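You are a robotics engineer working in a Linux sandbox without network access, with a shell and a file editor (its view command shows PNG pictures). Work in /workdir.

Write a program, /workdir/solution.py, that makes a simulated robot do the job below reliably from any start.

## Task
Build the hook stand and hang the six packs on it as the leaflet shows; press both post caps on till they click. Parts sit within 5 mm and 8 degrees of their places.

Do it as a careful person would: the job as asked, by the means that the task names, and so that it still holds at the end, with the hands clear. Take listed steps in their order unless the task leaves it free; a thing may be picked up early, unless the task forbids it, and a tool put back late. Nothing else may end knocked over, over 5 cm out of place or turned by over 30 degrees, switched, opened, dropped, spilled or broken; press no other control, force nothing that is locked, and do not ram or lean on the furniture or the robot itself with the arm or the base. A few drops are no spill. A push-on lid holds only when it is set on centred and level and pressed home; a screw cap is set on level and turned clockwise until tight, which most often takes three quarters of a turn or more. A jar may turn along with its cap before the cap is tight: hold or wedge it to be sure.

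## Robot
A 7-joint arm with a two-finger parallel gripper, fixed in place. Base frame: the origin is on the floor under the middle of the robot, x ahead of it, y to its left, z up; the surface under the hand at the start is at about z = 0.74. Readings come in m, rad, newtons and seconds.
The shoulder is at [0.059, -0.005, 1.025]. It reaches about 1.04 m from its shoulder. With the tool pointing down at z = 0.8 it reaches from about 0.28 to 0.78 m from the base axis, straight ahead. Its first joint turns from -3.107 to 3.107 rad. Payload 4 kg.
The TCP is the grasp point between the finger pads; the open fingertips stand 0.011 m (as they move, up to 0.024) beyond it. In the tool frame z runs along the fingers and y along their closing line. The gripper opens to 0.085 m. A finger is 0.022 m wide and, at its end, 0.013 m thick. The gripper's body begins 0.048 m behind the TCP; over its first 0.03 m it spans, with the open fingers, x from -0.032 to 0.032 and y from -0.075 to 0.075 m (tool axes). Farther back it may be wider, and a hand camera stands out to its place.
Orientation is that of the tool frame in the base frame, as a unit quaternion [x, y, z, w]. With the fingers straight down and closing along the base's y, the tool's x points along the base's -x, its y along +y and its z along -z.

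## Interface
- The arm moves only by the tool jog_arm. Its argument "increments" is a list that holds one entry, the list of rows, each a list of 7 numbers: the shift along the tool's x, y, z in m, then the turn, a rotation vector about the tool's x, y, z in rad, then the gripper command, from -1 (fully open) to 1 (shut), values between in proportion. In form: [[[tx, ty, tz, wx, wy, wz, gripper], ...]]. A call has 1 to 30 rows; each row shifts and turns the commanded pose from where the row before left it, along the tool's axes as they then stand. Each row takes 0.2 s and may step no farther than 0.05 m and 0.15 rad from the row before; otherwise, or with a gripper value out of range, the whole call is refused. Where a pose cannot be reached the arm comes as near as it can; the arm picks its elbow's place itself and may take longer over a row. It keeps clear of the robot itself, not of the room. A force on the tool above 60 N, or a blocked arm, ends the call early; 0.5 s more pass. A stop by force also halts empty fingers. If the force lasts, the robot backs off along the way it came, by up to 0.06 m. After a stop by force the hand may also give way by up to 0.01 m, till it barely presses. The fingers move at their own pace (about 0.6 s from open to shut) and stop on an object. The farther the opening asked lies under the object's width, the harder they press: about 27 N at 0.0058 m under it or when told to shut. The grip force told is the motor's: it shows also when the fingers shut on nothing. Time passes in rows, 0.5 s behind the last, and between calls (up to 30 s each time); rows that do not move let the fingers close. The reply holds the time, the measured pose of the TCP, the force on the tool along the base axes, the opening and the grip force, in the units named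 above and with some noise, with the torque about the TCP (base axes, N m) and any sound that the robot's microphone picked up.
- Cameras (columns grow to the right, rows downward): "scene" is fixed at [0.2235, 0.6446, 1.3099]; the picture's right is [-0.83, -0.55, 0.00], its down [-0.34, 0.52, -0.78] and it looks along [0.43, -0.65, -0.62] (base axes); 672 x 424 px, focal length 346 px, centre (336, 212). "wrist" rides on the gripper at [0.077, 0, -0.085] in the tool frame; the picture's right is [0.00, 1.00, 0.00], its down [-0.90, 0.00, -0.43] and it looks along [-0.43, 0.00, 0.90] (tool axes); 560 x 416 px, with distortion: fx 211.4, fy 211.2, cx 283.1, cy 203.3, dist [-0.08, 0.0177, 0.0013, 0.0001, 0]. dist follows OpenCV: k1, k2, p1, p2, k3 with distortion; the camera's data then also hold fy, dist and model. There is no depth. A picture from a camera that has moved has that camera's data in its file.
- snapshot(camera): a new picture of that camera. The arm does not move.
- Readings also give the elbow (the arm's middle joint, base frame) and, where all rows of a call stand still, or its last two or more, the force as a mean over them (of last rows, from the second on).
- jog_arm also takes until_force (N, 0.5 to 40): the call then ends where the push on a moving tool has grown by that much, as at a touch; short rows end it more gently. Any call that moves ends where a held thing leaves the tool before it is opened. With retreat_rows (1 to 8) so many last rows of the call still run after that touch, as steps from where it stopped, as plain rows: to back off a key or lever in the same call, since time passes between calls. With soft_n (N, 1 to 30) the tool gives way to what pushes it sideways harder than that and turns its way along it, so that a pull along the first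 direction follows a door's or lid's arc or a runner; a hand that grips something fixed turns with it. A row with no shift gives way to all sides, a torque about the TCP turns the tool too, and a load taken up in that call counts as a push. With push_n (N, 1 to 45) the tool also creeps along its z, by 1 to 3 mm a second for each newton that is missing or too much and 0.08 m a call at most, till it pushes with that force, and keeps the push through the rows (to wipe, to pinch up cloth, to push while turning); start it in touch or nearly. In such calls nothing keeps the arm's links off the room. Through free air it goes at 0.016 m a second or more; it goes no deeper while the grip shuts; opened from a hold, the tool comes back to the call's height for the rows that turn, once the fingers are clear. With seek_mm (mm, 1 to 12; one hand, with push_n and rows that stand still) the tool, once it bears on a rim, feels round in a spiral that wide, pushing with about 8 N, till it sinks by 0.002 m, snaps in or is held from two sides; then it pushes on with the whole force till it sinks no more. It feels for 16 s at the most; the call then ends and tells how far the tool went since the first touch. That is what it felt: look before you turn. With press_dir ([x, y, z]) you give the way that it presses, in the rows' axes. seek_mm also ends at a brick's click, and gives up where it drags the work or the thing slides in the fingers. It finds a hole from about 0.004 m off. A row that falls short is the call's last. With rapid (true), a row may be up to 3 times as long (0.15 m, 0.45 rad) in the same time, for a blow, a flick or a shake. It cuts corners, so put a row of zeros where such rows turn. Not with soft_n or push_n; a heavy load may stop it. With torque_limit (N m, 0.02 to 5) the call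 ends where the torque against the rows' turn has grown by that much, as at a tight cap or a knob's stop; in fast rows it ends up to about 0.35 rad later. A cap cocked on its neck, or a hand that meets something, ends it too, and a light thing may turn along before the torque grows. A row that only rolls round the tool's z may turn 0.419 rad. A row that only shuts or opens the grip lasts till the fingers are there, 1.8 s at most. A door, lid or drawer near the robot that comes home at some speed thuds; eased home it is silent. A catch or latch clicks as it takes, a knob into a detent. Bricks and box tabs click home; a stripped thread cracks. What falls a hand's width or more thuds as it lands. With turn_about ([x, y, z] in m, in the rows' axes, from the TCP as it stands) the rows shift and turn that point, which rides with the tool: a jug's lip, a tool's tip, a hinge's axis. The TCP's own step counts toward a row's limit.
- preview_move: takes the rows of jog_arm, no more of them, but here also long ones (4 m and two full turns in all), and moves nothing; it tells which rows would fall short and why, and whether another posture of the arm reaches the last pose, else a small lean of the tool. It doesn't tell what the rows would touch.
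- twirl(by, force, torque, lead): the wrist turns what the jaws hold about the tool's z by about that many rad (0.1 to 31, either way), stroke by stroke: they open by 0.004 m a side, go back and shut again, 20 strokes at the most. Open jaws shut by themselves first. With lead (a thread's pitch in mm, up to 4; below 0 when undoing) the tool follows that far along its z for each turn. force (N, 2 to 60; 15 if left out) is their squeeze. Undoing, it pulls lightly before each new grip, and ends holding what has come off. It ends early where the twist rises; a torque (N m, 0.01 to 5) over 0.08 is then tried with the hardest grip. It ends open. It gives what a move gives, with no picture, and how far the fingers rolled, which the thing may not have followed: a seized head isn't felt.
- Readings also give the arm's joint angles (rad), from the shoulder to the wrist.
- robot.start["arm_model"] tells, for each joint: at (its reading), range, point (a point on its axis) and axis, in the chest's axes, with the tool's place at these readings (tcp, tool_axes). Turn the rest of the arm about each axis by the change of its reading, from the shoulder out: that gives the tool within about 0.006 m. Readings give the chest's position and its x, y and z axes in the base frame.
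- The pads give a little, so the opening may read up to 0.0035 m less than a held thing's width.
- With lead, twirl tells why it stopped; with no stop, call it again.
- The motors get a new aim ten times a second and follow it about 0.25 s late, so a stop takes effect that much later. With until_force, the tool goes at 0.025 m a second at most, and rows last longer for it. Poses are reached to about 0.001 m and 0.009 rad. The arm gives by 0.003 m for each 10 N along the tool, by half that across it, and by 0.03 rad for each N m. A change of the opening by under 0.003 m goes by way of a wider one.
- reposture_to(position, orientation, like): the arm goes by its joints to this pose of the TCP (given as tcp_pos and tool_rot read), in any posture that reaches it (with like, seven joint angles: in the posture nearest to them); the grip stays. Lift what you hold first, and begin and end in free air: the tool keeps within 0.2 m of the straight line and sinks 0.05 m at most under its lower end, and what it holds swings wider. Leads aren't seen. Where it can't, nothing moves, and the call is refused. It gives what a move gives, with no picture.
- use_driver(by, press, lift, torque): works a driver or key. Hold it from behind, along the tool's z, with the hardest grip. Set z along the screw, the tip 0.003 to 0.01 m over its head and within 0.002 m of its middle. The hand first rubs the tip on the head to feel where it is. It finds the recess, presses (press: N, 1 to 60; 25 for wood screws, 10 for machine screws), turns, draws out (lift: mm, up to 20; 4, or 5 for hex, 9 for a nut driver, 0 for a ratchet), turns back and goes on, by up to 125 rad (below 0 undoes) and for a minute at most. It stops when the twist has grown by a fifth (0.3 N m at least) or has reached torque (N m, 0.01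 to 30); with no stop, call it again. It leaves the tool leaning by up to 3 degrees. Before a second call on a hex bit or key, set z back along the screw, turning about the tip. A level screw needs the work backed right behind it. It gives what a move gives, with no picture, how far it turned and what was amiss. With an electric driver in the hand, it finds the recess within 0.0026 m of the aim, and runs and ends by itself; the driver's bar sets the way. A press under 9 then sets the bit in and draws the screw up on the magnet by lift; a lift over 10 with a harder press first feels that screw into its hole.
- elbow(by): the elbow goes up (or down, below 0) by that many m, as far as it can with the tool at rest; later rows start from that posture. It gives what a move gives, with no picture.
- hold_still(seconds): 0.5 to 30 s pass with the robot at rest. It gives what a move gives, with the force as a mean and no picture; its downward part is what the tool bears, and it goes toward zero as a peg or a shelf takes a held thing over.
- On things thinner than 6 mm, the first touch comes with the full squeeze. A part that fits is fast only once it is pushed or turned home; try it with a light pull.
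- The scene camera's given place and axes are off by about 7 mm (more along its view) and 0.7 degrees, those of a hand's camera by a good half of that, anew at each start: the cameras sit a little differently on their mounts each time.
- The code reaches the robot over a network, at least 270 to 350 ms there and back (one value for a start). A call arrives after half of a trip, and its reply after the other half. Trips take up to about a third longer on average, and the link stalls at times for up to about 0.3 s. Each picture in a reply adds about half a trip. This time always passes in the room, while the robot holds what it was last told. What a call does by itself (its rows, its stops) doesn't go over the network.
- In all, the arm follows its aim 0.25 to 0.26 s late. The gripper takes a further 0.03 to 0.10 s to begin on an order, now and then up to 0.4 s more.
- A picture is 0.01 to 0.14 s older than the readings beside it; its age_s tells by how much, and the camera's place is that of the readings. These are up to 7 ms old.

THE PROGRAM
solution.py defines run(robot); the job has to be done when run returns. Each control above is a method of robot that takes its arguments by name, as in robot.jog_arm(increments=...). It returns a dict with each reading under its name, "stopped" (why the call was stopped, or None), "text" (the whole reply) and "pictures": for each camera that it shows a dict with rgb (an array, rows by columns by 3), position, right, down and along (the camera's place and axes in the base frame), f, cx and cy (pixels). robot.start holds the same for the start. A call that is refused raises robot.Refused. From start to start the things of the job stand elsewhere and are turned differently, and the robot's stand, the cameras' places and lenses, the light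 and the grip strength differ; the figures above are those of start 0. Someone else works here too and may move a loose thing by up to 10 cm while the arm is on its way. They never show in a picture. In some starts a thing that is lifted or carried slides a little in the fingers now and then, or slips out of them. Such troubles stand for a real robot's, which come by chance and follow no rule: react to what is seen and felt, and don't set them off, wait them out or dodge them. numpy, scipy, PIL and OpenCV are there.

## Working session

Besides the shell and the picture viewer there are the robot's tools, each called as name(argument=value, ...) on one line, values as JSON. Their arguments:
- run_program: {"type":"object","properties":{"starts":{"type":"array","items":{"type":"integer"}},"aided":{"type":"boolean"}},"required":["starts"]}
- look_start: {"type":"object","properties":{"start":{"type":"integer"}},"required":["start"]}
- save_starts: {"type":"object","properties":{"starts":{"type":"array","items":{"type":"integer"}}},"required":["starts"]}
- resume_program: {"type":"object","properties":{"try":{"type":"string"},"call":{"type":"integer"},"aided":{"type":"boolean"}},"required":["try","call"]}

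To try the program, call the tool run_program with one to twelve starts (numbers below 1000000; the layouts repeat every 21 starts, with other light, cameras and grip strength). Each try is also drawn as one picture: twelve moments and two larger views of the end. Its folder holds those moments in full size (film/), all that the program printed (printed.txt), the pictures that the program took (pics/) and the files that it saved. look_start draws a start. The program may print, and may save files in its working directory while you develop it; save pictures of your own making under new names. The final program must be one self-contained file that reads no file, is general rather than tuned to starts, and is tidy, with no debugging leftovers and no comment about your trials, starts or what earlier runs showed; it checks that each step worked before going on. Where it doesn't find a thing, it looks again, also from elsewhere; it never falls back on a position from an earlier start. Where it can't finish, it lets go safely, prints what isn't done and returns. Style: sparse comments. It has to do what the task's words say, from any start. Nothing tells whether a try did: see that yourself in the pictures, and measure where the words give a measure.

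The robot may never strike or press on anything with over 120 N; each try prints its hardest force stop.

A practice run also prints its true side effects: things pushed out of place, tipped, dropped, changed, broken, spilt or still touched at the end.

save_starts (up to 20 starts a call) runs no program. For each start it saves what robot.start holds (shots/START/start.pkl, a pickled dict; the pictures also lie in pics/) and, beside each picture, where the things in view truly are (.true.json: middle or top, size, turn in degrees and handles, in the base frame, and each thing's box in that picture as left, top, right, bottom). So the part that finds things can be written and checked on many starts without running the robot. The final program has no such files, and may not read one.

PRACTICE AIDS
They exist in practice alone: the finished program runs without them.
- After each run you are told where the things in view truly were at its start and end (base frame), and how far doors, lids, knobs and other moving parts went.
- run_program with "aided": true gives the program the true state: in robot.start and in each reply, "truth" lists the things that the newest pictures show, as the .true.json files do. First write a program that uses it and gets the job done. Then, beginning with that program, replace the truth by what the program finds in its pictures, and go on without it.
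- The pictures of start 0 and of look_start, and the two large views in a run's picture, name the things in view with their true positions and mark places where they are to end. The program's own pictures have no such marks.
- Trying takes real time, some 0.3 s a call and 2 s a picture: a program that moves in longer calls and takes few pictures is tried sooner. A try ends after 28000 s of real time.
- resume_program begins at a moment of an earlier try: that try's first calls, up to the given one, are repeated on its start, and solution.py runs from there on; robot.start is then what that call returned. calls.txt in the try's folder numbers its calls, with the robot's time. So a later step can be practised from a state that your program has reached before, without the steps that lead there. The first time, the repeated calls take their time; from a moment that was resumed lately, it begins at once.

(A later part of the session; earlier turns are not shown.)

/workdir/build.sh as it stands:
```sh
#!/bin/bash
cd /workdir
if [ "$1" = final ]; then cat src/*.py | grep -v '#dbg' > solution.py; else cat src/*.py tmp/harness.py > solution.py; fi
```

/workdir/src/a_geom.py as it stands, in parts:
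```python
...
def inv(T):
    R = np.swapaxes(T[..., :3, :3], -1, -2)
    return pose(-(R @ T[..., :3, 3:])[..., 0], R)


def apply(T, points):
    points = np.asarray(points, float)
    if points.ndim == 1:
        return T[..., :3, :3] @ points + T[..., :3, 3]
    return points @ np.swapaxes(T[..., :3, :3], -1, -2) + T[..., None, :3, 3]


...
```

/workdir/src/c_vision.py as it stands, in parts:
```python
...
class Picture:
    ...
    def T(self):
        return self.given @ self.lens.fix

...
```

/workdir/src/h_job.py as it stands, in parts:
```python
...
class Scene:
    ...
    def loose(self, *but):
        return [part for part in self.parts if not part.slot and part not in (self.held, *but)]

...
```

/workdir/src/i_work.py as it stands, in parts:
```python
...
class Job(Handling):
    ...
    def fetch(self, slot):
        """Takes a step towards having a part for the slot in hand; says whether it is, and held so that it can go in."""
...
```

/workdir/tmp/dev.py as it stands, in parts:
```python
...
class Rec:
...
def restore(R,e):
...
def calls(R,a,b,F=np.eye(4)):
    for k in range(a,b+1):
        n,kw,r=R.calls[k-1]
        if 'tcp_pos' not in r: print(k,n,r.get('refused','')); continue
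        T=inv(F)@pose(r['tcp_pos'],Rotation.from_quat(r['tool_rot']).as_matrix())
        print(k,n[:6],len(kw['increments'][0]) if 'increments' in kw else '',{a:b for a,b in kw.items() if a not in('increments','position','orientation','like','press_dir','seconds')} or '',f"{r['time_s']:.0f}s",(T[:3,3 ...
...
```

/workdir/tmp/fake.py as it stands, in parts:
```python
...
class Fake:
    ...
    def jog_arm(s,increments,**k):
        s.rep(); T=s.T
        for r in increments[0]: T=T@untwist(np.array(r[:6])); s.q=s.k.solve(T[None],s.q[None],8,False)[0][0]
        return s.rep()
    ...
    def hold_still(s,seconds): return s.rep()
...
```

```bash
cd /workdir && cat src/f_arm.py src/g_grips.py src/e_world.py
```

```text
# ---------------------------------------------------------------- the arm

class Trouble(Exception):
    """A step did not go as planned."""


class NoWay(Trouble):
    """The arm cannot get there from where it is."""


MAST = [(bulk(upright(-55, 165, (740, 1700), 78)), np.eye(4))]
COLUMN = MAST + [(bulk(upright(60, 0, (740, 1080), 55), box((-130, 140), 130, (680, 745))), np.eye(4))]
GIVE = 0.3 * MM
CLUTTER = [(bulk(box(3000, 3000, (-500, 112))), pose(Z * TABLE))]
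WAYS = np.array([Z] + [turn(Z * k * 2 * np.pi / n) @ turn(Y * slant) @ Z
                       for slant, n in ((0.26, 4), (0.52, 8), (0.8, 8)) for k in range(n)])


class Arm:
    def __init__(self, robot, obstacles, hazard):
        self.robot, self.obstacles, self.hazard = robot, obstacles, hazard
        self.kin = Kinematics(robot.start)
        self.lens = Lens()
        self.command, self.load, self.clicked, self.bias = -1.0, None, False, np.zeros(3)
        self.note(robot.start)

    def note(self, reply, aim=None):
        """Takes in a reply. aim is the commanded pose, where that is known."""
        self.reply, self.stopped = reply, reply['stopped']
        self.T = pose(reply['tcp_pos'] + self.bias, Rotation.from_quat(reply['tool_rot']).as_matrix())
        self.q = np.array(reply['joint angles'])
        self.opening = reply['opening'] / MM
        self.force = np.array(reply['contact_force'])
        self.aim = shifted(self.T, -self.force * GIVE) if aim is None or self.stopped else aim
        self.clicked = self.clicked or 'snap' in str(reply.get('heard'))
        if self.load and self.opening < 1:
            self.load = None
            raise Trouble('the part left the fingers')
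        return reply

    def jog(self, rows, **options):
        aim = None if 'push_n' in options else functools.reduce(np.matmul, untwist(np.array(rows)), self.aim)
        try:
            self.note(self.robot.jog_arm(increments=[[[*map(float, row), self.command] for row in rows]], **options), aim)
        except self.robot.Refused as refusal:
            raise Trouble(f'a move was refused: {refusal}') from None

    def follow(self, poses, **options):
        """Runs through the poses, one a row; says whether it got to the end."""
        rows = [twist(inv(a) @ b) for a, b in zip([self.aim, *poses], poses)]
        for k in range(0, len(rows), 30):
            self.jog(rows[k:k + 30], **options)
            if self.stopped:
                return False
        return True

    def line(self, *goals, step=0.025, **options):
        poses = [self.aim]
        for goal in goals:
            far, angle = apart(poses[-1], goal)
            poses += list(between(poses[-1], goal, int(max(far / step, angle / 0.1)) + 1))
        return self.follow(poses[1:], **options)

    def settle(self, goal, points=((0, 0, 0),), within=0.7 * MM):
        """Trims the pose till the given points of the tool are where the goal puts them."""
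        for _ in range(2):
            if np.linalg.norm(apply(self.T, points) - apply(goal, points), axis=1).max() < within:
                break
            self.jog([0.7 * twist(inv(self.T) @ goal), np.zeros(6)])

    def ease(self):
        """Gives way to what pushes on the tool."""
        if np.linalg.norm(self.force) > 3:
            self.line(self.T)

    def fingers(self, opening):
        self.command = float(np.clip(1 - opening / 42.5, -1, 1))
        self.jog(np.zeros((1, 6)))

    def pause(self):
        self.note(self.robot.hold_still(seconds=0.5), self.aim)

    def look(self):
        self.pause()
        pic = Picture(self.robot.snapshot(camera='wrist')['pictures']['wrist'], self.lens, self.opening)
        error = pic.tool[:3, 3] - self.T[:3, 3]
        self.bias, self.T, self.aim = self.bias + error, shifted(self.T, error), shifted(self.aim, error)
        return pic

    def body_gap(self, T, things, enough, opening=None):
        least = gap(hand_cloud(self.opening if opening is None else opening), T, things, enough)
        if self.load:
            least = np.minimum(least, gap(shape_cloud(self.load[0]), T @ self.load[1], things, enough))
        return least

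    def room(self, q, enough=20 * MM):
        """The least gap between the room and the arm, the hand and its load, for each set of angles."""
        things = self.obstacles()
        T, joints, _ = self.kin.forward(q)
        return np.minimum(arm_gap(joints, things + MAST), self.body_gap(T, things + COLUMN, enough))

    def sweep(self, a, b):
        return a + np.linspace(0, 1, int(np.abs(b - a) @ [45, 45, 25, 35, 15, 20, 8]) + 3)[:, None] * (b - a)

    def free(self, a, b, margin):
        """Whether the straight join keeps its distance from all that is known and, but for its ends, stays high."""
        q = self.sweep(a, b)
        T = self.kin.forward(q)[0]
        ends = [(k, np.linalg.norm(T[:, :3, 3] - T[k, :3, 3], axis=1), np.linalg.norm(T[:, :2, 3] - T[k, :2, 3], axis=1))
                for k in (0, -1)]
        over = self.body_gap(T, CLUTTER, 1 * MM)
        if (over < np.minimum.reduce([0 * over] + [over[k] - 10 * MM + 1.0 * aside for k, _, aside in ends])).any():
            return False
        least = self.room(q, margin)
        need = np.minimum.reduce([np.full(len(q), margin)] + [least[k] - 1 * MM + 0.25 * far for k, far, _ in ends])
        return bool((least >= need - 1e-9).all())

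    def lifts(self, q):
        """Postures over and behind the one given, and one high in the open."""
        T = self.kin.forward(q[None])[0][0]
        inward = -unit(T[:3, 3] * [1, 1, 0]) * max(np.hypot(*T[:2, 3]) - 0.42, 0)
        poses = np.array([shifted(T, Z * up + inward * share) for up, share in
                          ((0.05, 0), (0.12, 0), (0.2, 0), (0.08, 0.3), (0.16, 0.5), (0.22, 0.9))]
                         + [T @ at(z=-50), shifted(T @ at(z=-70), Z * 0.07)])
        near, reached = self.kin.solve(poses, np.tile(q, (len(poses), 1)), 10, relax=False)
        return [*near[reached & (np.abs(near - q).max(1) < 1.3)], np.array([heading(T[:3, 3]), 0.1, 0, 1.55, 0, 1.15, q[6]])]

    def escape(self, q):
        """Postures that work their way from q up into the open, found by trial."""
        chain = [q]
        for _ in range(8):
            T, x = self.kin.forward(chain[-1][None])[0][0], RANDOM.normal(size=(40, 6)) * np.repeat([0.03, 0.15], 3)
            near, reached = self.kin.solve(pose(T[:3, 3] + x[:, :3] + 0.02 * Z, turn(x[:, 3:]) @ T[:3, :3]),
                                           chain[-1] + RANDOM.normal(size=(40, 7)) * 0.1, 10, relax=False)
            worth = np.where(reached, 3 * self.room(near, 0.05) + x[:, 2] - 0.03 * self.kin.strain(near), -np.inf)
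            chain += itertools.islice((near[k] for k in np.argsort(-worth)[:10] if self.free(chain[-1], near[k], 4 * MM)), 1)
        return chain[1:]

    def link(self, nodes, margin):
        """The shortest chain of free joins from the first of the postures to the second, or None."""
        nodes = np.array(nodes)
        nodes = nodes[(self.room(nodes) > 3 * MM) | (np.arange(len(nodes)) < 2)]
        cost, checked = np.abs(nodes[:, None] - nodes) @ [1, 1, 0.5, 1, 0.3, 0.4, 0.1], set()
        if self.load:
            s = np.array([0.1, 0.3, 0.5, 0.7, 0.9])[:, None, None, None]
            T = self.kin.forward((nodes[:, None] * s + nodes * (1 - s)).reshape(-1, 7))[0]
            cost *= 1 + self.hazard(apply(T @ self.load[1], self.load[0].centre)).reshape(-1, *cost.shape).mean(0)
        cost += 0.7
        while True:
            far, before = csgraph.dijkstra(cost, indices=1, return_predecessors=True)
            if not np.isfinite(far[0]):
                return None
            chain = [0]
            while chain[-1] != 1:
                chain.append(before[chain[-1]])
            for a, b in zip(chain, chain[1:]):
                if (a, b) not in checked and not self.free(nodes[a], nodes[b], margin):
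                    cost[a, b] = cost[b, a] = np.inf
                    break
                checked.add((a, b))
            else:
                return nodes[chain[1:]]

    def route(self, goal):
        nodes = [self.q, goal, *self.lifts(self.q), *self.lifts(goal)]
        for margin, trials in ((25, 0), (10, 0), (10, 1), (4, 1)):
            for q in (self.q, goal) * trials:
                nodes += self.escape(q)
            chain = self.link(nodes, margin * MM)
            if chain is not None:
                return chain
        raise NoWay('no free way for the arm')

    def swing(self, goal, depth=0):
        """Goes by the joints, in as many stretches as the controller needs to take it straight."""
        T = self.kin.forward(self.sweep(self.q, goal))[0]
        p, middle = T[:, :3, 3], (self.q + goal) / 2
        chord = unit(p[-1] - p[0])
        off = np.linalg.norm(p - p[0] - np.outer(np.clip((p - p[0]) @ chord, 0, np.linalg.norm(p[-1] - p[0])), chord), axis=1)
        if depth > 2 or off.max() < 0.15 and p[:, 2].min() > p[[0, -1], 2].min() - 0.035:
            try:
                self.note(self.robot.reposture_to(position=(p[-1] - self.bias).tolist(), like=goal.tolist(),
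                                                  orientation=Rotation.from_matrix(T[-1, :3, :3]).as_quat().tolist()), T[-1])
            except self.robot.Refused:
                if depth > 1:
                    raise NoWay('the arm found no way') from None
            else:
                if self.stopped:
                    raise Trouble('the arm was stopped on its way')
                return
        self.swing(middle, depth + 1)
        self.swing(goal, depth + 1)

    def travel(self, goal):
        for q in self.route(goal):
            self.swing(q)

    def approach(self, T, q):
        """Travels to the pose T, in a posture like q."""
        near, reached = self.kin.solve(T[None], q[None], 10, relax=False)
        if not reached[0]:
            raise Trouble('a pose is out of reach')
        self.travel(near[0])

    def choose(self, poses, costs, margin=15 * MM):
        """The cheapest of the poses that is reached with room to spare, and its angles."""
        q, cost = self.kin.postures(poses, self.q)
        cost = cost + np.asarray(costs)[:, None]
        order = [k for k in np.argsort(cost, axis=None) if np.isfinite(cost.flat[k])]
        for s in range(0, len(order), 12):
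            some = q.reshape(-1, 7)[order[s:s + 12]]
            good = np.nonzero(self.room(some, margin) >= margin)[0]
            if len(good):
                return order[s + good[0]] // q.shape[1], some[good[0]]
        return None, None

    def view(self, target, distance, wish=Z, slant=0.0, roll=None, besides=(), hiders=(), length=0 * X):
        """Takes a picture of target from about that far and from the way wished, unlike the pictures besides.

        Gives None where the camera cannot get there.
        """
        if not self.load and self.opening < 80 and self.body_gap(self.T[None], self.obstacles(), 10 * MM, 85)[0] > 8 * MM:
            self.fingers(85)
        inward = heading(-target)
        poses, costs = [], []
        for way in WAYS @ turn(Z * inward).T:
            cost = 2.5 * abs(np.arccos(min(way @ unit(wish), 1)) - slant) + 4 * abs(way[:2] @ length[:2])
            cost += sum(4 * np.exp(-(np.linalg.norm(way - unit(pic.T[:3, 3] - target)) / 0.5) ** 2) for pic in besides)
            around = target + 0.012 * np.array([X, -X, Y, -Y, Z])
            cost += sum(3 * shape.blocks(apply(inv(T), target + way * distance), apply(inv(T), around)).mean() for shape, T in hiders)
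            for spin, scale in itertools.product(np.arange(-3, 5) * np.pi / 4, (1, 1.25, 1.6)):
                yaw = (inward if roll is None else roll) + spin
                poses.append(pose(target + way * distance * scale, axes_from(-way, np.array([-np.sin(yaw), np.cos(yaw), 0]))))
                costs.append(cost + (0.2 if roll is None else 1.0) * abs(spin) + 3 * (scale - 1))
        poses = np.array(poses) @ rot(X, -0.1) @ inv(MOUNT)
        costs = np.array(costs) + 60 * np.maximum(-self.body_gap(poses, CLUTTER, 1 * MM), 0)
        for _ in range(4):
            k, q = self.choose(poses, costs, 22 * MM)
            if k is None:
                break
            try:
                self.travel(q)
                return self.look()
            except NoWay:
                costs[np.linalg.norm(poses[:, :3, 3] - poses[k, :3, 3], axis=1) < 0.06] += 10
        note('no view', target)  #dbg
        return None


# ---------------------------------------------------------------- grips

class Grips:
    """The ways to hold a shape, as tool poses in its frame.

    A family gives the points to hold, the closing line, the width there, the turns in degrees about that line,
    how far the fingertips go past the point, and a cost.
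    """

    def __init__(self, shape, *families):
        rows = []
        for points, closing, width, angles, depths, cost in families:
            down = Y if closing[2] else -Z
            for (k, point), angle, (j, depth), side in itertools.product(enumerate(points), angles, enumerate(depths), (1, -1)):
                z, y = turn(closing * angle * DEG) @ down, closing * side
                T = pose((point + z * (depth - finger_tip(width))) * MM, np.c_[np.cross(y, z), y, z])
                way_in = np.array([T @ at(z=-back) for back in (0, 15, 35)])
                if gap(hand_cloud(width + 8), way_in, [(shape, np.eye(4))]).min() > 2 * MM and (
                        gap(hand_cloud(width + 1), T[None], [(shape, np.eye(4))])[0] > 0.2 * MM):
                    rows.append((T, width, cost + 0.25 * (k + j) + 0.6 * abs(angle) * DEG))
        self.T, self.width, self.cost = map(np.array, zip(*rows))


def both_ways(*angles):
    return sorted({s * a for a in angles for s in (1, -1)})


PACK_GRIPS = Grips(PACK, ([(0, 0, 56), (0, 0, 44), (0, 0, 33)], X, 50, (0, 10, 20, 25, 30, 35, 40, 50, 60, 75, 90, 110, 180), (14, 8, 3), 0),
                   ([(0, 0, 64)], X, 50, (0, 10, 20, 25), (6, 3.5), 0.7),
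                   ([(0, -4, 48), (0, -4, 33)], X, 50, (30, 40, 50, 60, 120, 130, 140, 150), (4,), 0.7),
                   ([(0, 0, 20), (0, 0, 10)], X, 50, (45, 60, 75, 90, 110, 130), (8, 3), 1),
                   ([(0, 0, 52), (0, 0, 38)], Y, 20, (0, 10, 20, 30, 45, 60, 90, 120), (14, 6), 0.8))
GRIPS = {
    'post': Grips(POST, ([(0, 0, 138), (0, 0, 115)], X, 16, (0, 15, 30, 45, 60, 75, 90), (12, 6), 0)),
    'bar': Grips(BAR, ([(0, 0, 14), (40, 0, 14)], Y, 6, both_ways(0, 15, 30, 45), (9, 4), 0),
                 ([(0, 0, 12)], Z, 24, (0, 20, 160, 180), (7,), 3)),
    'cap': Grips(CAP, ([(0, 0, 11)], X, 22, (0, 15, 30, 45, 55, 90, 125, 135), (7, 4, 1), 0)),
    'hook': Grips(HOOK, ([(0, 0, 22), (0, 0, 25)], Y, 12.8, both_ways(0, 15, 30, 45), (7, 3), 0),
                  *[([(s * 4, 0, z)], Y, 12.8, s * np.array(angles), (7, 3), 0.3) for s in (-1, 1)
                    for z, angles in ((16, (30, 40, 50)), (21, (45, 60, 75)), (25, (75, 90, 105, 120)))],
                  ([(0, 0, 20.5)], Z, 41, (60, 75, 90, 105, 120, -60, -75, -90, -105, -120), (5,), 3),
                  ([(0, 0, 30)], X, 19, both_ways(0, 15, 30, 45), (10, 2, -2), 1.2)),
    'sign': Grips(SIGN, ([(0, 0, 80), (30, 0, 80)], Y, 4, both_ways(0, 15, 30, 45), (12,), 0),
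                  ([(21.5, 0, 72)], Z, 50, (0, 180), (5,), 3)),
    'blue': PACK_GRIPS, 'orange': PACK_GRIPS, 'green': PACK_GRIPS}
BACK = 60


def hold_costs(arm, paths, grips, widths, things):
    """For each path of a part and each grip, the cost of holding it along the path and the angles at its end.

    The open hand must also get away backwards from the end. The cost is inf where this cannot be done.
    """
    tools = (paths[:, None] @ grips[None, :, None]).reshape(-1, paths.shape[1], 4, 4)
    width, end = np.tile(widths, len(paths)), tools[:, -1]
    least = np.where((end[:, 2, 2] < 0.05) & (np.linalg.norm(end[:, :3, 3] - arm.kin.hand * end[:, :3, 2] - arm.kin.shoulder, axis=1)
                                               < arm.kin.upper + arm.kin.fore), 12 * MM, -1)
    checks = [(end, 8, 0), (end, 0, 0), (end @ at(z=-20), 8, 0), (end @ at(z=-40), 10, 2 * MM), (end @ at(z=-BACK), 12, 5 * MM)]
    for poses, wider, spare in checks + [(tools[:, k], 0, 0) for k in range(paths.shape[1] - 1)]:
        for w in np.unique(width[least > 1.5 * MM]):
            some = np.nonzero((least > 1.5 * MM) & (width == w))[0]
            least[some] = np.minimum(least[some], gap(hand_cloud(w + wider), poses[some], things + COLUMN, 12 * MM + spare) - spare)
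    cost, angles = np.full(len(end), np.inf), np.zeros((len(end), 7))
    some = np.nonzero(least > 1.5 * MM)[0]
    if len(some):
        q, strain = arm.kin.postures(end[some], arm.q, 2)
        i, k = np.nonzero(np.isfinite(strain))
        if len(i):
            chain = [q[i, k]]
            for poses in (end @ at(z=-BACK), tools[:, 0]):
                near, reached = arm.kin.solve(poses[some[i]], q[i, k], 5, relax=False)
                strain[i, k] += np.where(reached & (np.abs(near - q[i, k]).max(1) < 0.8), 0.5 * arm.kin.strain(near), np.inf)
                chain.append(near)
            room = arm_gap(arm.kin.forward(np.concatenate(chain))[1], things + MAST).reshape(3, -1).min(0)
            strain[i, k] += np.where(room > 6 * MM, 0, np.inf)
        lean = np.arccos(np.clip(-end[some, 2, 2], -1, 1))
        cost[some] = 0.6 * strain.min(1) + 0.8 * lean ** 2 + 3 * np.exp(-(least[some] - 1.5 * MM) / (1.7 * MM))
        angles[some] = q[np.arange(len(some)), strain.argmin(1)]
    return cost.reshape(len(paths), -1), angles.reshape(len(paths), -1, 7)

# ---------------------------------------------------------------- keeping clear

class Cloud:
    """Points over a moving body, in small bunches so that far ones are ruled out at once."""

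    def __init__(self, points, size=32):
        bunches = [points]
        while len(bunches[0]) > size:
            order = [b[np.argsort(b[:, np.ptp(b, axis=0).argmax()])] for b in bunches]
            bunches = [half for b in order for half in np.array_split(b, 2)]
        self.points = np.array([b[np.arange(len(bunches[0])) % len(b)] for b in bunches])
        self.centres = self.points.mean(1)
        self.radii = np.linalg.norm(self.points - self.centres[:, None], axis=2).max(1)


CLOUDS = {}


def hand_cloud(opening):
    key = int(round(opening))
    if key not in CLOUDS:
        solids = hand_shape(key).solids
        tips = Shape(solids[0:2] + solids[5:7], step=3, patch=3.5)
        rest = Shape([solids[2], solids[7]] + solids[10:], step=0, patch=7)
        CLOUDS[key] = Cloud(np.r_[tips.edge, tips.skin, rest.skin, rest.corners])
    return CLOUDS[key]


def shape_cloud(shape):
    if shape not in CLOUDS:
        dense = Shape(shape.solids, step=0, patch=5)
        CLOUDS[shape] = Cloud(np.r_[dense.skin, dense.corners])
    return CLOUDS[shape]


def gap(cloud, poses, things, enough=20 * MM):
    """How far the cloud stays from the things (shape, pose) at each of its poses, up to enough."""
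    least = np.full(len(poses), enough)
    centres = apply(poses, cloud.centres)
    for shape, T in things:
        near = np.linalg.norm(centres - apply(T, shape.centre), axis=2) - cloud.radii - shape.radius < enough
        i, k = np.nonzero(near)
        if len(i):
            back = inv(T)
            close = shape.depth(apply(back, centres[i, k])).min(1) - cloud.radii[k] < least[i]
            i, k = i[close], k[close]
            for s in range(0, len(i), 400):
                local = apply(back @ poses[i[s:s + 400]], cloud.points[k[s:s + 400]])
                np.minimum.at(least, i[s:s + 400], shape.depth(local.reshape(-1, 3)).reshape(len(local), -1).min(1))
    return least


def arm_gap(joints, things):
    """How far the arm's links stay from the things; joints holds points on its axes."""
    s = np.linspace(0, 1, 7)[:, None]
    points = np.concatenate([joints[:, None, a] * (1 - s) + joints[:, None, b] * s for a, b in ((2, 3), (3, 5), (5, 6))], 1)
    least = np.full(len(points), np.inf)
    for shape, T in things:
        if (np.linalg.norm(points - apply(T, shape.centre), axis=2) < shape.radius + 0.08).any():
            depth = shape.depth(apply(inv(T), points.reshape(-1, 3))).reshape(len(points), -1)
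            least = np.minimum(least, depth.min(1) - 0.05)
    return least
```

```bash
cd /workdir && cat tmp/harness.py tmp/dev.py tmp/fake.py tmp/lr.sh
```

```text
import pickle, time, traceback
_LOG, _CALLS, _EVENTS, _run = None, [], [], run
NAME={'base':'hook stand base','post':'stand post','bar':'notched bar','cap':'post cap','hook':'display hook','sign':'header sign','blue':'rim block pack','orange':'drain powder pack','green':'camphor tablet pack'}
def _fmt(v):
    if isinstance(v,np.ndarray): return '['+' '.join(f'{x:.1f}' if np.abs(v).max()>1.5 else f'{x:.3f}' for x in v.ravel())+']'
    if isinstance(v,(float,np.floating)): return f'{v:.2f}'
    return str(v).replace('\n',' | ')
def note(*a,part=None,dump=None):
    extra=''; last=_CALLS[-1][2] if _CALLS else {}
    if part is not None and last.get('truth') is not None:
        c=apply(part[1],part[0].kind.body.centre); ts=[t for t in last['truth'] if t['name']==NAME[part[0].kind.name]]
        if ts:
            t=min(ts,key=lambda t:np.linalg.norm(c-t['centre'])); e=(c-t['centre'])*1000
            extra=f" <err {e[0]:.1f},{e[1]:.1f},{e[2]:.1f} t{np.arccos(np.clip(part[1][2,2],-1,1))/DEG:.0f}/{t['tilt']:.0f}>"
    j=_JOB[0] if _JOB else None
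    if j is not None:
        _EVENTS.append(dict(what=a[0],call=len(_CALLS),fix=j.arm.lens.fix,gain=j.arm.lens.gain,stand=j.stand,top=j.top,tray=j.tray,board=j.board,leaflet=j.leaflet,
            parts=[(p.kind.name,p.T,j.slots.index(p.slot) if p.slot else None,p is j.held,p.last) for p in j.parts],load=j.arm.load and j.arm.load[1],T=j.arm.T.copy(),q=j.arm.q,
            part=part and (part[0].kind.name,part[1],j.parts.index(part[0]) if part[0] in j.parts else None)))
    if _LOG: print(len(_CALLS),f"{_now():.0f}s",f'c{time.process_time():.0f}',f'w{(time.time()-_T0)/60:.0f}',*map(_fmt,a),extra,file=_LOG,flush=True)
_JOB=[]; _T0=time.time(); _LIMIT=62
_init=Job.__init__
def _init2(self,robot): _init(self,robot); _JOB[:]=[self]
Job.__init__=_init2
class _Rec:
    def __init__(s,r): s.r,s.start,s.Refused=r,r.start,r.Refused
    def __getattr__(s,name):
        def call(**k):
            if time.time()-_T0>_LIMIT*60: raise RuntimeError('wall clock')
            try: out=getattr(s.r,name)(**k)
            except s.Refused as e:
                _CALLS.append((name,k,dict(refused=str(e),time_s=_CALLS[-1][2].get('time_s',0) if _CALLS else 0))); raise
            keep=dict(out); keep['pictures']={c:{**p,'rgb':cv2.imencode('.png',np.ascontiguousarray(p['rgb']))[1]} for c,p in (out.get('pictures') or {}).items()}
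            _CALLS.append((name,k,keep))
            if out.get('heard') and 'snap' not in str(out['heard']) or out.get('stopped') and 'as much as was asked' not in out['stopped']: note('!!',name,out.get('heard'),out.get('stopped'))
            return out
        return call
def run(robot):
    global _LOG
    _LOG=open('log.txt','w')
    try: _run(_Rec(robot))
    except Exception: traceback.print_exc(file=_LOG); print(traceback.format_exc()[-200:])
    finally:
        note('end'); _LOG.flush()
        pickle.dump(dict(start=dict(robot.start),calls=_CALLS,events=_EVENTS),open('rec.pkl','wb'))
def _now(): return max([c[2].get('time_s',0) for c in _CALLS[-3:]]+[0])
import sys,glob,pickle,json,time,os
import numpy as np,cv2
for f in sorted(glob.glob('/workdir/src/*.py')): exec(compile(open(f).read(),f,'exec'))
BASE_LOOKS=[(BASE,'dark'),(STRIP,'yellow')]
def tpose(t,shape):
    R=rot(Z,t['yaw']*DEG); return pose(t['centre'])@R@pose(-shape.centre)
def load(run):
    d=pickle.load(open(glob.glob(f'/workdir/runs/{run}/data.pkl')[0],'rb'))
    L=Lens(); P=[Picture(x['pic'],L,x['opening']*1000) for x in d['data']]
    ms=np.array([twist(inv(MOUNT)@inv(x['tool'])@p.given) for x,p in zip(d['data'],P)]); L.mount=MOUNT@untwist(ms.mean(0)); L.ms=ms
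    return d,L,P
def draw(im,pic,shape,T,s=1,col=(255,0,255),colour=None,off=(0,0)):
    pts,sl,o,st=edge_matches(shape,colour,T,pic,2)
    for (u,v),q in zip((pic.pixels(pts)+.5-off)*s-.5,st): cv2.circle(im,(int(u*16),int(v*16)),12,col if q>.1 else (0,255,255),-1,16,4)
def wire(im,pic,solids,T,s=1,col=(255,0,255),off=(0,0)):
    for so in solids:
        for a,b,n,m in so.edges:
            if n@m>0.9: continue
            uv=(pic.pixels(apply(T,np.linspace(a,b,8)))+.5-off)*s-.5; uv=uv[(np.abs(uv)<4000).all(1)]
            if len(uv)>1: cv2.polylines(im,[(uv*16).astype(np.int32)],False,col,1,16,4)
def big(pic,s): return cv2.resize(pic.raw,None,fx=s,fy=s,interpolation=cv2.INTER_CUBIC)
def crop(pic,items,size=400,pad=1.3,wires=False,gamma=1):
    sh,T=items[0][:2]; uv=pic.pixels(apply(T,sh.corners)); uv=uv[(np.abs(uv)<2000).all(1)]
    if not len(uv): return np.zeros((size,size,3),np.uint8)
    c=(uv.min(0)+uv.max(0))/2; w=min(max(np.ptp(uv,axis=0).max()*pad,30),560); s=size/w; off=c-w/2
    im=cv2.warpAffine(pic.raw,np.array([[s,0,(.5-off[0])*s-.5],[0,s,(.5-off[1])*s-.5]]),(size,size),flags=cv2.INTER_CUBIC)
    if gamma!=1: im=(255*(im/255.)**gamma).astype(np.uint8)
    for it in items:
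        if wires or not hasattr(it[0],'edge'): wire(im,pic,it[0].solids,it[1],s,off=off)
        else: draw(im,pic,it[0],it[1],s,colour=it[2] if len(it)>2 else None,off=off)
    return im
def tile(ims,n,f='/workdir/tmp/a.png'):
    h=max(i.shape[0] for i in ims); w=max(i.shape[1] for i in ims); M=np.zeros((-(-len(ims)//n)*h,n*w,3),np.uint8)
    for k,i in enumerate(ims): M[k//n*h:k//n*h+i.shape[0],k%n*w:k%n*w+i.shape[1]]=i
    cv2.imwrite(f,M[:,:,::-1])
def fpic(f,L=None,op=85):
    j=json.load(open(f.replace('.png','.json'))); j['rgb']=cv2.imread(f)[:,:,::-1]; return Picture(j,L or Lens(),op)
np.set_printoptions(suppress=True,precision=3,linewidth=170)
RUNS=(0,1,2,3,5,7,10,14,15,17,18,20)
def things(d):
    th={}
    for tl in [d['truth']]+[x['truth'] for x in d['data']]:
        for t in tl:
            for k in th:
                if k[0]==t['name'] and np.linalg.norm(np.array(k[1])-t['centre'])<0.006: break
            else: th[t['name'],tuple(t['centre'])]=t
    return list(th.values())
COL={'rim block pack':'blue','drain powder pack':'orange','camphor tablet pack':'green'}
def prep(n,cal=True):
    d,L,P=load(f'007_start{n}'); th=things(d)
    B=[tpose(t,BASE) for t in th if 'base' in t['name']][0]
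    balance(L,P,Area(dict(pickle.load(open(f'/workdir/tmp/found{n}.pkl','rb')))['tray'],(-0.2, 0.18), (-0.76, -0.12)).points(3))
    f=f'/workdir/tmp/fix{n}.pkl'
    if cal:
        if not os.path.exists(f):
            B,=calibrate(L,[(BASE_LOOKS,B)],[p for p in P if np.linalg.norm(p.T[:3,3]-B[:3,3])<.56]); pickle.dump((L.fix,B),open(f,'wb'))
        L.fix,B=pickle.load(open(f,'rb'))
    return d,L,P,th,B
NAME={'base':'hook stand base','post':'stand post','bar':'notched bar','cap':'post cap','hook':'display hook','sign':'header sign',**{v:k for k,v in COL.items()}}
def err(kind,T,th):
    c=apply(T,kind.body.centre); ts=[t for t in th if t['name']==NAME[kind.name]]
    if not ts: return '?'
    t=min(ts,key=lambda t:np.linalg.norm(c-t['centre'])); e=(c-t['centre'])*1000
    if np.linalg.norm(e)>40: return 'FALSE'+str((c*1000).round().astype(int))
    return f"{e[0]:.0f},{e[1]:.0f},{e[2]:.0f} t{np.arccos(np.clip(T[2,2],-1,1))/DEG:.0f}/{t['tilt']:.0f}"
def zoom(p,c,mm,size,img=None):
    uv=p.pixels(np.array([c]))[0]; w=211*mm*MM/np.linalg.norm(p.T[:3,3]-c); s=size/w; off=uv-w/2
    img=np.clip(p.raw*p.lens.gain,0,255).astype(np.uint8) if img is None else img
    return cv2.warpAffine(img,np.array([[s,0,(.5-off[0])*s-.5],[0,s,(.5-off[1])*s-.5]]),(size,size),flags=cv2.INTER_CUBIC),s,off
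note=lambda *a,**k:None
class Rec:
    def __init__(s,run):
        s.d=pickle.load(open(glob.glob(f'/workdir/runs/{run}/rec.pkl')[-1],'rb')); s.calls,s.events=s.d['calls'],s.d['events']
        s.snaps=[k+1 for k,c in enumerate(s.calls) if c[0]=='snapshot']; s.L=Lens(); s.cache={}
        e=s.events[-1]; s.L.fix,s.L.gain=e['fix'],e['gain']
    def pic(s,k):
        if k not in s.cache:
            r=s.calls[k-1][2]; p=dict(list(r['pictures'].values())[0]); p['rgb']=cv2.imdecode(p['rgb'],1)
            s.cache[k]=Picture(p,s.L,s.calls[k-2][2].get('opening',.085)*1000); s.cache[k].truth=r.get('truth'); s.cache[k].k=k
        return s.cache[k]
    def before(s,call,n): return [s.pic(k) for k in s.snaps if k<=call][-n:]
    def ev(s,what,name=None): return [e for e in s.events if e['what']==what and (name is None or e['part'] and e['part'][0]==name)]
    def th(s,pics=None): return things(dict(truth=[],data=[dict(truth=p.truth or []) for p in pics or [s.pic(k) for k in s.snaps[:16]]]))
def col(p): return np.clip(p.raw*p.lens.gain,0,255).astype(np.uint8)
def restore(R,e):
    class F: start=R.d['start']; Refused=RuntimeError
    j=Job(F); j.arm.lens=R.L; R.L.fix,R.L.gain=e['fix'],e['gain']
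    j.top=e.get("top",e["stand"]); j.stand,j.tray,j.board,j.leaflet=e['stand'],e['tray'],e['board'],e['leaflet']; j.set_fixtures()
    for name,T,s,h,*l in e['parts']:
        p=Part(KINDS[name],T,last=l[0] if l else None); j.parts.append(p)
        if s is not None: p.slot=j.slots[s]; p.slot.part=p; p.slot.done=True
        if h: j.held=p; j.arm.load=e['load'] if e['load'] is None else (p.kind.body,e['load'])
    j.arm.T,j.arm.q=e['T'],np.array(e['q']); j.arm.opening=[c[2]['opening'] for c in R.calls[:e['call']] if 'opening' in c[2]][-1]*1000
    return j
def calls(R,a,b,F=np.eye(4)):
    for k in range(a,b+1):
        n,kw,r=R.calls[k-1]
        if 'tcp_pos' not in r: print(k,n,r.get('refused','')); continue
        T=inv(F)@pose(r['tcp_pos'],Rotation.from_quat(r['tool_rot']).as_matrix())
        print(k,n[:6],len(kw['increments'][0]) if 'increments' in kw else '',{a:b for a,b in kw.items() if a not in('increments','position','orientation','like','press_dir','seconds')} or '',f"{r['time_s']:.0f}s",(T[:3,3]*1000).round(1),'z',T[:3,2].round(2),'x',T[:3,0].round(2),'F',r['contact_force'],'op',round(r['opening']*1000,1),(r['stopped'] or '')[:40],r.get('heard') or '')
def tr(R,k,name):
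    return [(np.round(np.array(t['centre'])*1000).tolist(),t['tilt'],t['yaw']) for t in R.calls[k-1][2].get('truth') or [] if t['name']==NAME[name]]
exec(open('tmp/dev.py').read())
class Fake:
    class Refused(Exception): pass
    def __init__(s,n):
        s.start=pickle.load(open(f'shots/{n}/start.pkl','rb')); s.start['truth']=json.load(open(f'shots/{n}/pics/000_scene.true.json'))['things']
        s.k=Kinematics(s.start); s.q=np.array(s.start['joint angles']); s.n=0
    def rep(s):
        T=s.k.forward(s.q[None])[0][0]; s.T=T; s.n+=1
        return dict(s.start,tcp_pos=T[:3,3],tool_rot=Rotation.from_matrix(T[:3,:3]).as_quat(),time_s=s.n,**{'joint angles':s.q})
    def jog_arm(s,increments,**k):
        s.rep(); T=s.T
        for r in increments[0]: T=T@untwist(np.array(r[:6])); s.q=s.k.solve(T[None],s.q[None],8,False)[0][0]
        return s.rep()
    def reposture_to(s,position,orientation,like): s.q=np.array(like); return s.rep()
    def hold_still(s,seconds): return s.rep()
    def snapshot(s,camera):
        C=s.T@MOUNT; return dict(pictures=dict(wrist=dict(s.start['pictures']['wrist'],position=C[:3,3],right=C[:3,0],along=C[:3,2])))
#!/bin/bash
# lr.sh run a b [width]
awk -v a=$2 -v b=$3 '($1+0>=a && $1+0<=b) || ($1+0==0 && p) {print; p=1; next} {p=0}' /workdir/runs/$1/log.txt | sed 's/stopped in row \([0-9]*\): the force on the tool changed[^[]*/STOP\1 /; s/ c[0-9]* w[0-9]*//; s/\(\.[0-9]\)[0-9][0-9]\([] ]\)/\1\2/g' | cut -c1-${4:-150}
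```

```bash
cd /workdir && cat > tmp/lint.py <<'E'
import ast,sys,builtins,re,collections
src=open(sys.argv[1]).read(); t=ast.parse(src)
defs=set(dir(builtins)); attrs=set(); uses=collections.Counter(); auses=collections.Counter()
for n in ast.walk(t):
    if isinstance(n,(ast.FunctionDef,ast.ClassDef)): defs.add(n.name); attrs.add(n.name)
    elif isinstance(n,ast.arg): defs.add(n.arg)
    elif isinstance(n,ast.Name):
        if isinstance(n.ctx,ast.Store): defs.add(n.id)
        else: uses[n.id]+=1
    elif isinstance(n,ast.alias): defs.add((n.asname or n.name).split('.')[0])
    elif isinstance(n,ast.ExceptHandler) and n.name: defs.add(n.name)
    elif isinstance(n,ast.Attribute):
        if isinstance(n.ctx,ast.Store): attrs.add(n.attr)
        else: auses[n.attr]+=1
print('undefined',[u for u in uses if u not in defs])
print('unknown attrs',sorted({n.attr for n in ast.walk(t) if isinstance(n,ast.Attribute) and n.attr not in attrs and not (isinstance(n.value,ast.Name) and n.value.id in('np','cv2','itertools','functools','Rotation','ndimage','contextlib','csgraph'))}))
print('unused',[d for d in defs-set(dir(builtins)) if not uses[d] and not auses[d]])
print('unused attrs',[a for a in attrs if not uses[a] and not auses[a]])
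E
cat src/*.py | grep -v '#dbg' > tmp/final_try.py; python3 tmp/lint.py tmp/final_try.py; grep -n "no room\|cannot be put" runs/012_*/log.txt | head -20
```

```text
undefined []
unknown attrs ['Refused', 'add', 'all', 'any', 'append', 'argmax', 'argmin', 'as_matrix', 'as_quat', 'as_rotvec', 'astype', 'cache_clear', 'default_rng', 'equations', 'get', 'hold_still', 'index', 'items', 'jog_arm', 'join', 'max', 'mean', 'min', 'multivariate_normal', 'ndim', 'neighbors', 'norm', 'normal', 'outer', 'reduce', 'reduceat', 'reposture_to', 'reshape', 'round', 'shape', 'simplices', 'snapshot', 'split', 'start', 'sum', 'tolist', 'values', 'var']
unused ['_', 'run', 'wrap']
unused attrs ['run', 'wrap']
runs/012_start112/log.txt:168:606 1430s c211 w35 TROUBLE there is no room for the hand None 
runs/012_start112/log.txt:172:615 1464s c227 w36 TROUBLE there is no room for the hand None 
runs/012_start112/log.txt:176:624 1500s c243 w37 TROUBLE there is no room for the hand None 
runs/012_start112/log.txt:180:633 1533s c258 w38 TROUBLE there is no room for the hand None 
runs/012_start119/log.txt:215:877 2072s c302 w48 TROUBLE the part cannot be put there as it is held None 
runs/012_start122/log.txt:272:1043 2398s c324 w54 TROUBLE the part cannot be put there as it is held None 
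```

```bash
cd /workdir && export OMP_NUM_THREADS=1 OPENBLAS_NUM_THREADS=1 && cat > tmp/t50.py <<'E'
exec(open('tmp/dev.py').read())
def note(*a,**k): print('   ',*[np.round(x,2) if isinstance(x,(float,np.ndarray)) else x for x in a])
R=Rec('012_start112')
e=[e for e in R.events if e['call']<=606][-1]
j=restore(R,e)
slot=next(s for s in j.slots if not s.done); print(slot.step)
for p in j.loose(): print(p.kind.name,(apply(inv(j.tray),p.centre)*1000).round(),round(p.T[2,2],2))
class Stop(Exception): pass
def pick(part,path,g,stance,q): print('PICK',part.kind.name,g,(apply(inv(j.tray),part.centre)*1000).round()); raise Stop
j.pick=pick; j.locate=lambda p:None; j.check_neighbours=lambda p:None
t=time.time()
try: j.fetch(slot)
except Stop: pass
print(time.time()-t)
E
python3 tmp/t50.py
```

```text
the front blue pack
sign [   0. -587.   62.] 1.0
blue [  47. -208.   56.] 1.0
green [-119. -215.   49.] 1.0
orange [-186. -386.   49.] 1.0
    blocked blue inf orange
    move orange True
    plan orange 4.62 166 True 318 0.0
PICK orange 166 [  36. -291.  128.]
28.552191019058228
```

```bash
cd /workdir && tmp/lr.sh 012_start110 50 135 130; ls runs/012_start110; cat > tmp/t51.py <<'E'
exec(open('tmp/dev.py').read())
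R=Rec('012_start110')
e=[e for e in R.events if e['what']=='in'][0]
calls(R,e['call']-3,e['call']+5,e['stand'])
E
python3 tmp/t51.py
```

```text
56 148s inspect post 0.52  <err 0.6,-1.1,-0.3 t0/0>
56 148s neighbour post 0.53 0.63  <err 0.1,-0.7,-0.3 t0/0>
56 148s neighbour sign 0.79 1.01  <err -0.5,-0.6,0.0 t1/0>
56 148s plan post 0.20 1 False 46 0.10 
61 162s pick post 1 0.73 [0.2 1.9] [0.1 0.0 -0.0 -0.5 -0.1 -18.7]  <err 0.5,-1.1,-0.3 t0/0>
64 168s grip None 16 16.00 41.30 [1.1 0.2 0.4] [0.0 -0.3 -0.2 -4.5 -0.2 -2.2] 
70 178s in hand 0.76 [-0.1 -0.1 -0.0 0.7 -4.2 0.0] 0.82 [-0.7 -0.1 -0.2 0.2 -0.7 0.0]  <err 0.1,-0.7,-0.7 t0/0>
70 178s stand 0.93 0.47 [0.3 0.1 -0.0 -0.0 0.0 0.3] 
72 184s in False [0.5 0.1 1.3 0.4 -3.5 1.1] -1.27 [-0.6 -1.4 5.6] False 
85 210s placed post 0.48 1.09 0.37 [-0.3 1.0 -1.0 6.2 1.5 5.0]  <err 0.3,-1.2,-0.6 t0/0>
85 210s --- a post 
93 229s inspect post 0.52  <err 0.6,-1.7,-0.2 t0/0>
93 229s neighbour sign 0.83 1.56  <err -0.5,-0.8,0.6 t1/0>
93 229s plan post 0.51 4 False 48 0.11 
98 241s pick post 4 0.79 [0.1 2.4] [-0.1 -0.4 0.1 -5.1 1.9 14.2]  <err 0.6,-1.7,-0.1 t0/0>
101 247s grip None 16 15.70 40.70 [0.6 0.5 1.4] [0.0 0.3 -0.5 -4.9 1.0 4.9] 
106 259s in hand 0.81 [-0.3 -0.0 -0.2 1.6 -1.9 0.4] 0.85 [-1.0 -0.1 0.2 2.9 -0.9 0.6]  <err 0.9,-0.5,0.3 t0/0>
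106 259s stand 0.92 0.52 [0.3 0.2 -0.0 -0.0 -0.0 1.0] 
110 267s in True [0.0 0.3 0.5 2.6 -3.7 -1.7] -0.51 [-0.3 0.1 -0.4] False 
120 287s placed post 0.48 1.14 0.17 [0.6 0.5 -1.0 2.8 -0.9 -10.8]  <err 0.7,-1.4,-0.6 t0/0>
120 287s --- the notched bar 
127 300s inspect bar 0.91 0.91  <err 0.5,-0.4,0.1 t0/0>
127 300s neighbour sign 0.66 0.99  <err 1.1,-0.5,-0.9 t0/0>
127 300s plan bar 0.38 12 False 46 0.06 
132 308s pick bar 12 0.89 [0.2 1.1] [0.1 0.0 -0.0 1.2 -2.2 -0.8]  <err 0.5,-0.4,0.1 t0/0>
calls.txt
film
film.png
log.txt
pics
printed.txt
rec.pkl
solution.py
69 hold_s   178s [-128.9   39.   210.6] z [-0.  0. -1.] x [-0.5   0.87  0.  ] F [-0.1, 0.0, -1.5] op 16.0  
70 snapshot 
71 jog_ar 1 {'until_force': 5} 180s [-128.9   39.   210.6] z [-0.  0. -1.] x [-0.5   0.87  0.  ] F [-0.3, -0.1, -0.2] op 16.0  
72 jog_ar 15 {'until_force': 10} 184s [-128.8   39.5  157.4] z [-0.  0. -1.] x [-0.5   0.87  0.  ] F [-0.6, -1.4, 5.6] op 16.0  
73 jog_ar 1  185s [-128.7   39.5  157.5] z [-0.  0. -1.] x [-0.5   0.87  0.  ] F [0.6, 0.1, 0.0] op 16.0  
74 jog_ar 1  186s [-128.7   39.5  157.4] z [-0.  0. -1.] x [-0.5   0.87  0.  ] F [-1.4, -0.4, -0.1] op 25.0  
75 jog_ar 3 {'until_force': 8} 188s [-128.9   39.5  181.6] z [-0.  0. -1.] x [-0.5   0.87  0.  ] F [0.2, 0.2, 0.4] op 25.0  
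76 jog_ar 2  189s [-129.    40.8  215.8] z [-0.  0. -1.] x [-0.5   0.87  0.  ] F [-0.4, 0.4, -0.3] op 25.0  
77 jog_ar 1  190s [-129.1   40.6  215.3] z [-0.  0. -1.] x [-0.5   0.87  0.  ] F [0.0, -0.3, -0.9] op 84.6  
```

```bash
cd /workdir && cat > solution.py <<'E'
import numpy as np
def run(robot):
    def jog(dz,g,n=1,**k):
        r=robot.jog_arm(increments=[[[0,0,dz/n,0,0,0,g]]*n],**k)
        print(dz,g,np.round(r['tcp_pos'][2]*1000,1),r['contact_force'],round(r['opening']*1000,1),r.get('heard'),(r['stopped'] or '')[:30]); return r
    z0=robot.start['tcp_pos'][2]
    jog(-0.025,0.4); jog(0,1)
    jog(0.03,1,10,until_force=3)
    jog(0.02,1,10,until_force=38)
    r=robot.hold_still(seconds=1); print(r['contact_force'],r['tcp_pos'],r.get('heard'))
    r=jog(-0.025,1); jog(0,0.2)
    r=jog(r['tcp_pos'][2]-(z0-0.058),0.2,4,until_force=5)
    jog(0,1)
    jog(-0.008,1,8,until_force=8)
    r=robot.hold_still(seconds=1); print(r['contact_force'],r['tcp_pos'],r.get('heard'))
E
```

```text
(no output)
```

resume_program(try="012_start110", call=76)

```text
start 110: the program ran to its end; ended at 207 s after 11 calls; force stops 0; side effects: hook post0 is still touched; picture: runs/013_start110/film.png
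truly, at the start (base frame, m): hook stand base middle [0.328, 0.421, 0.763], turned -137.0 degrees; notched bar middle [0.461, 0.368, 0.755], turned 51.0 degrees; stand post middle [0.631, 0.218, 0.845], turned -51.0 degrees; stand post middle [0.693, 0.269, 0.845], turned -51.0 degrees; display hook middle [0.132, 0.865, 0.758], turned 135.0 degrees; rim block pack middle [0.192, 0.499, 0.789], turned -144.0 degrees; rim block pack middle [0.179, 0.636, 0.797], turned -6.0 degrees; display hook middle [0.467, 0.587, 0.758], turned 76.0 degrees; drain powder pack middle [0.244, 0.552, 0.789], turned 28.0 degrees; drain powder pack middle [0.324, 0.864, 0.789], turned 106.0 degrees; display hook middle [0.109, 0.702, 0.766], turned 27.0 degrees; camphor tablet pack middle [0.127, 0.465, 0.789], turned 25.0 degrees; camphor tablet pack middle [0.212, 0.69, 0.797], turned -61.0 degrees; header sign middle [0.558, 0.245, 0.801], turned 39.0 degrees; post cap middle [0.634, 0.4, 0.758], turned 164.0 degrees; post cap middle [0.491, 0.28, 0.758], turned -10.0 degrees
truly, at the end (base frame, m): hook stand base middle [0.328, 0.421, 0.763], turned -137.0 degrees; notched bar middle [0.461, 0.368, 0.755], turned 51.0 degrees; stand post middle [0.448, 0.481, 0.853], turned -20.0 degrees; stand post middle [0.693, 0.269, 0.845], turned -51.0 degrees; display hook middle [0.132, 0.865, 0.758], turned 135.0 degrees; rim block pack middle [0.192, 0.499, 0.789], turned -144.0 degrees; rim block pack middle [0.179, 0.636, 0.797], turned -6.0 degrees; display hook middle [0.467, 0.587, 0.758], turned 76.0 degrees; drain powder pack middle [0.244, 0.552, 0.789], turned 28.0 degrees; drain powder pack middle [0.324, 0.864, 0.789], turned 106.0 degrees; display hook middle [0.109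, 0.702, 0.766], turned 27.0 degrees; camphor tablet pack middle [0.127, 0.465, 0.789], turned 25.0 degrees; camphor tablet pack middle [0.212, 0.69, 0.797], turned -61.0 degrees; header sign middle [0.558, 0.245, 0.801], turned 39.0 degrees; post cap middle [0.491, 0.28, 0.758], turned -10.0 degrees; hook stand leaflet middle [0.591, 0.683, 0.873], turned -42.0 degrees
-0.025 0.4 981.2 [0.1, 0.5, 0.2] 24.7 None 
0 1 980.8 [-0.3, 0.0, 0.5] 0.1 None 
0.03 1 965.9 [-0.2, -0.1, 0.7] 0.1 None stopped in row 7: the force on
0.02 1 965.5 [-0.3, 0.4, 23.5] 0.1 None 
[-0.1, -0.9, 22.8] [0.4515, 0.4831, 0.9653] None
-0.025 1 972.3 [-0.1, -0.1, 0.1] 0.1 None 
0 0.2 971.8 [0.2, -0.8, -0.1] 33.9 None 
0.07400000000000007 0.2 897.4 [-0.3, 0.0, -0.2] 33.9 None 
0 1 897.4 [0.5, -0.4, 0.2] 15.9 None 
-0.008 1 905.5 [0.6, -0.7, -1.9] 15.9 None 
[1.3, -0.5, -0.3] [0.4496, 0.481, 0.9052] None
```

```bash
cd /workdir && sed -i 's/_LIMIT=62/_LIMIT=75/' tmp/harness.py && ./build.sh && python3 -c "import solution" && rm -rf tmp/src_bak6 && cp -r src tmp/src_bak6
```

```text
(no output)
```

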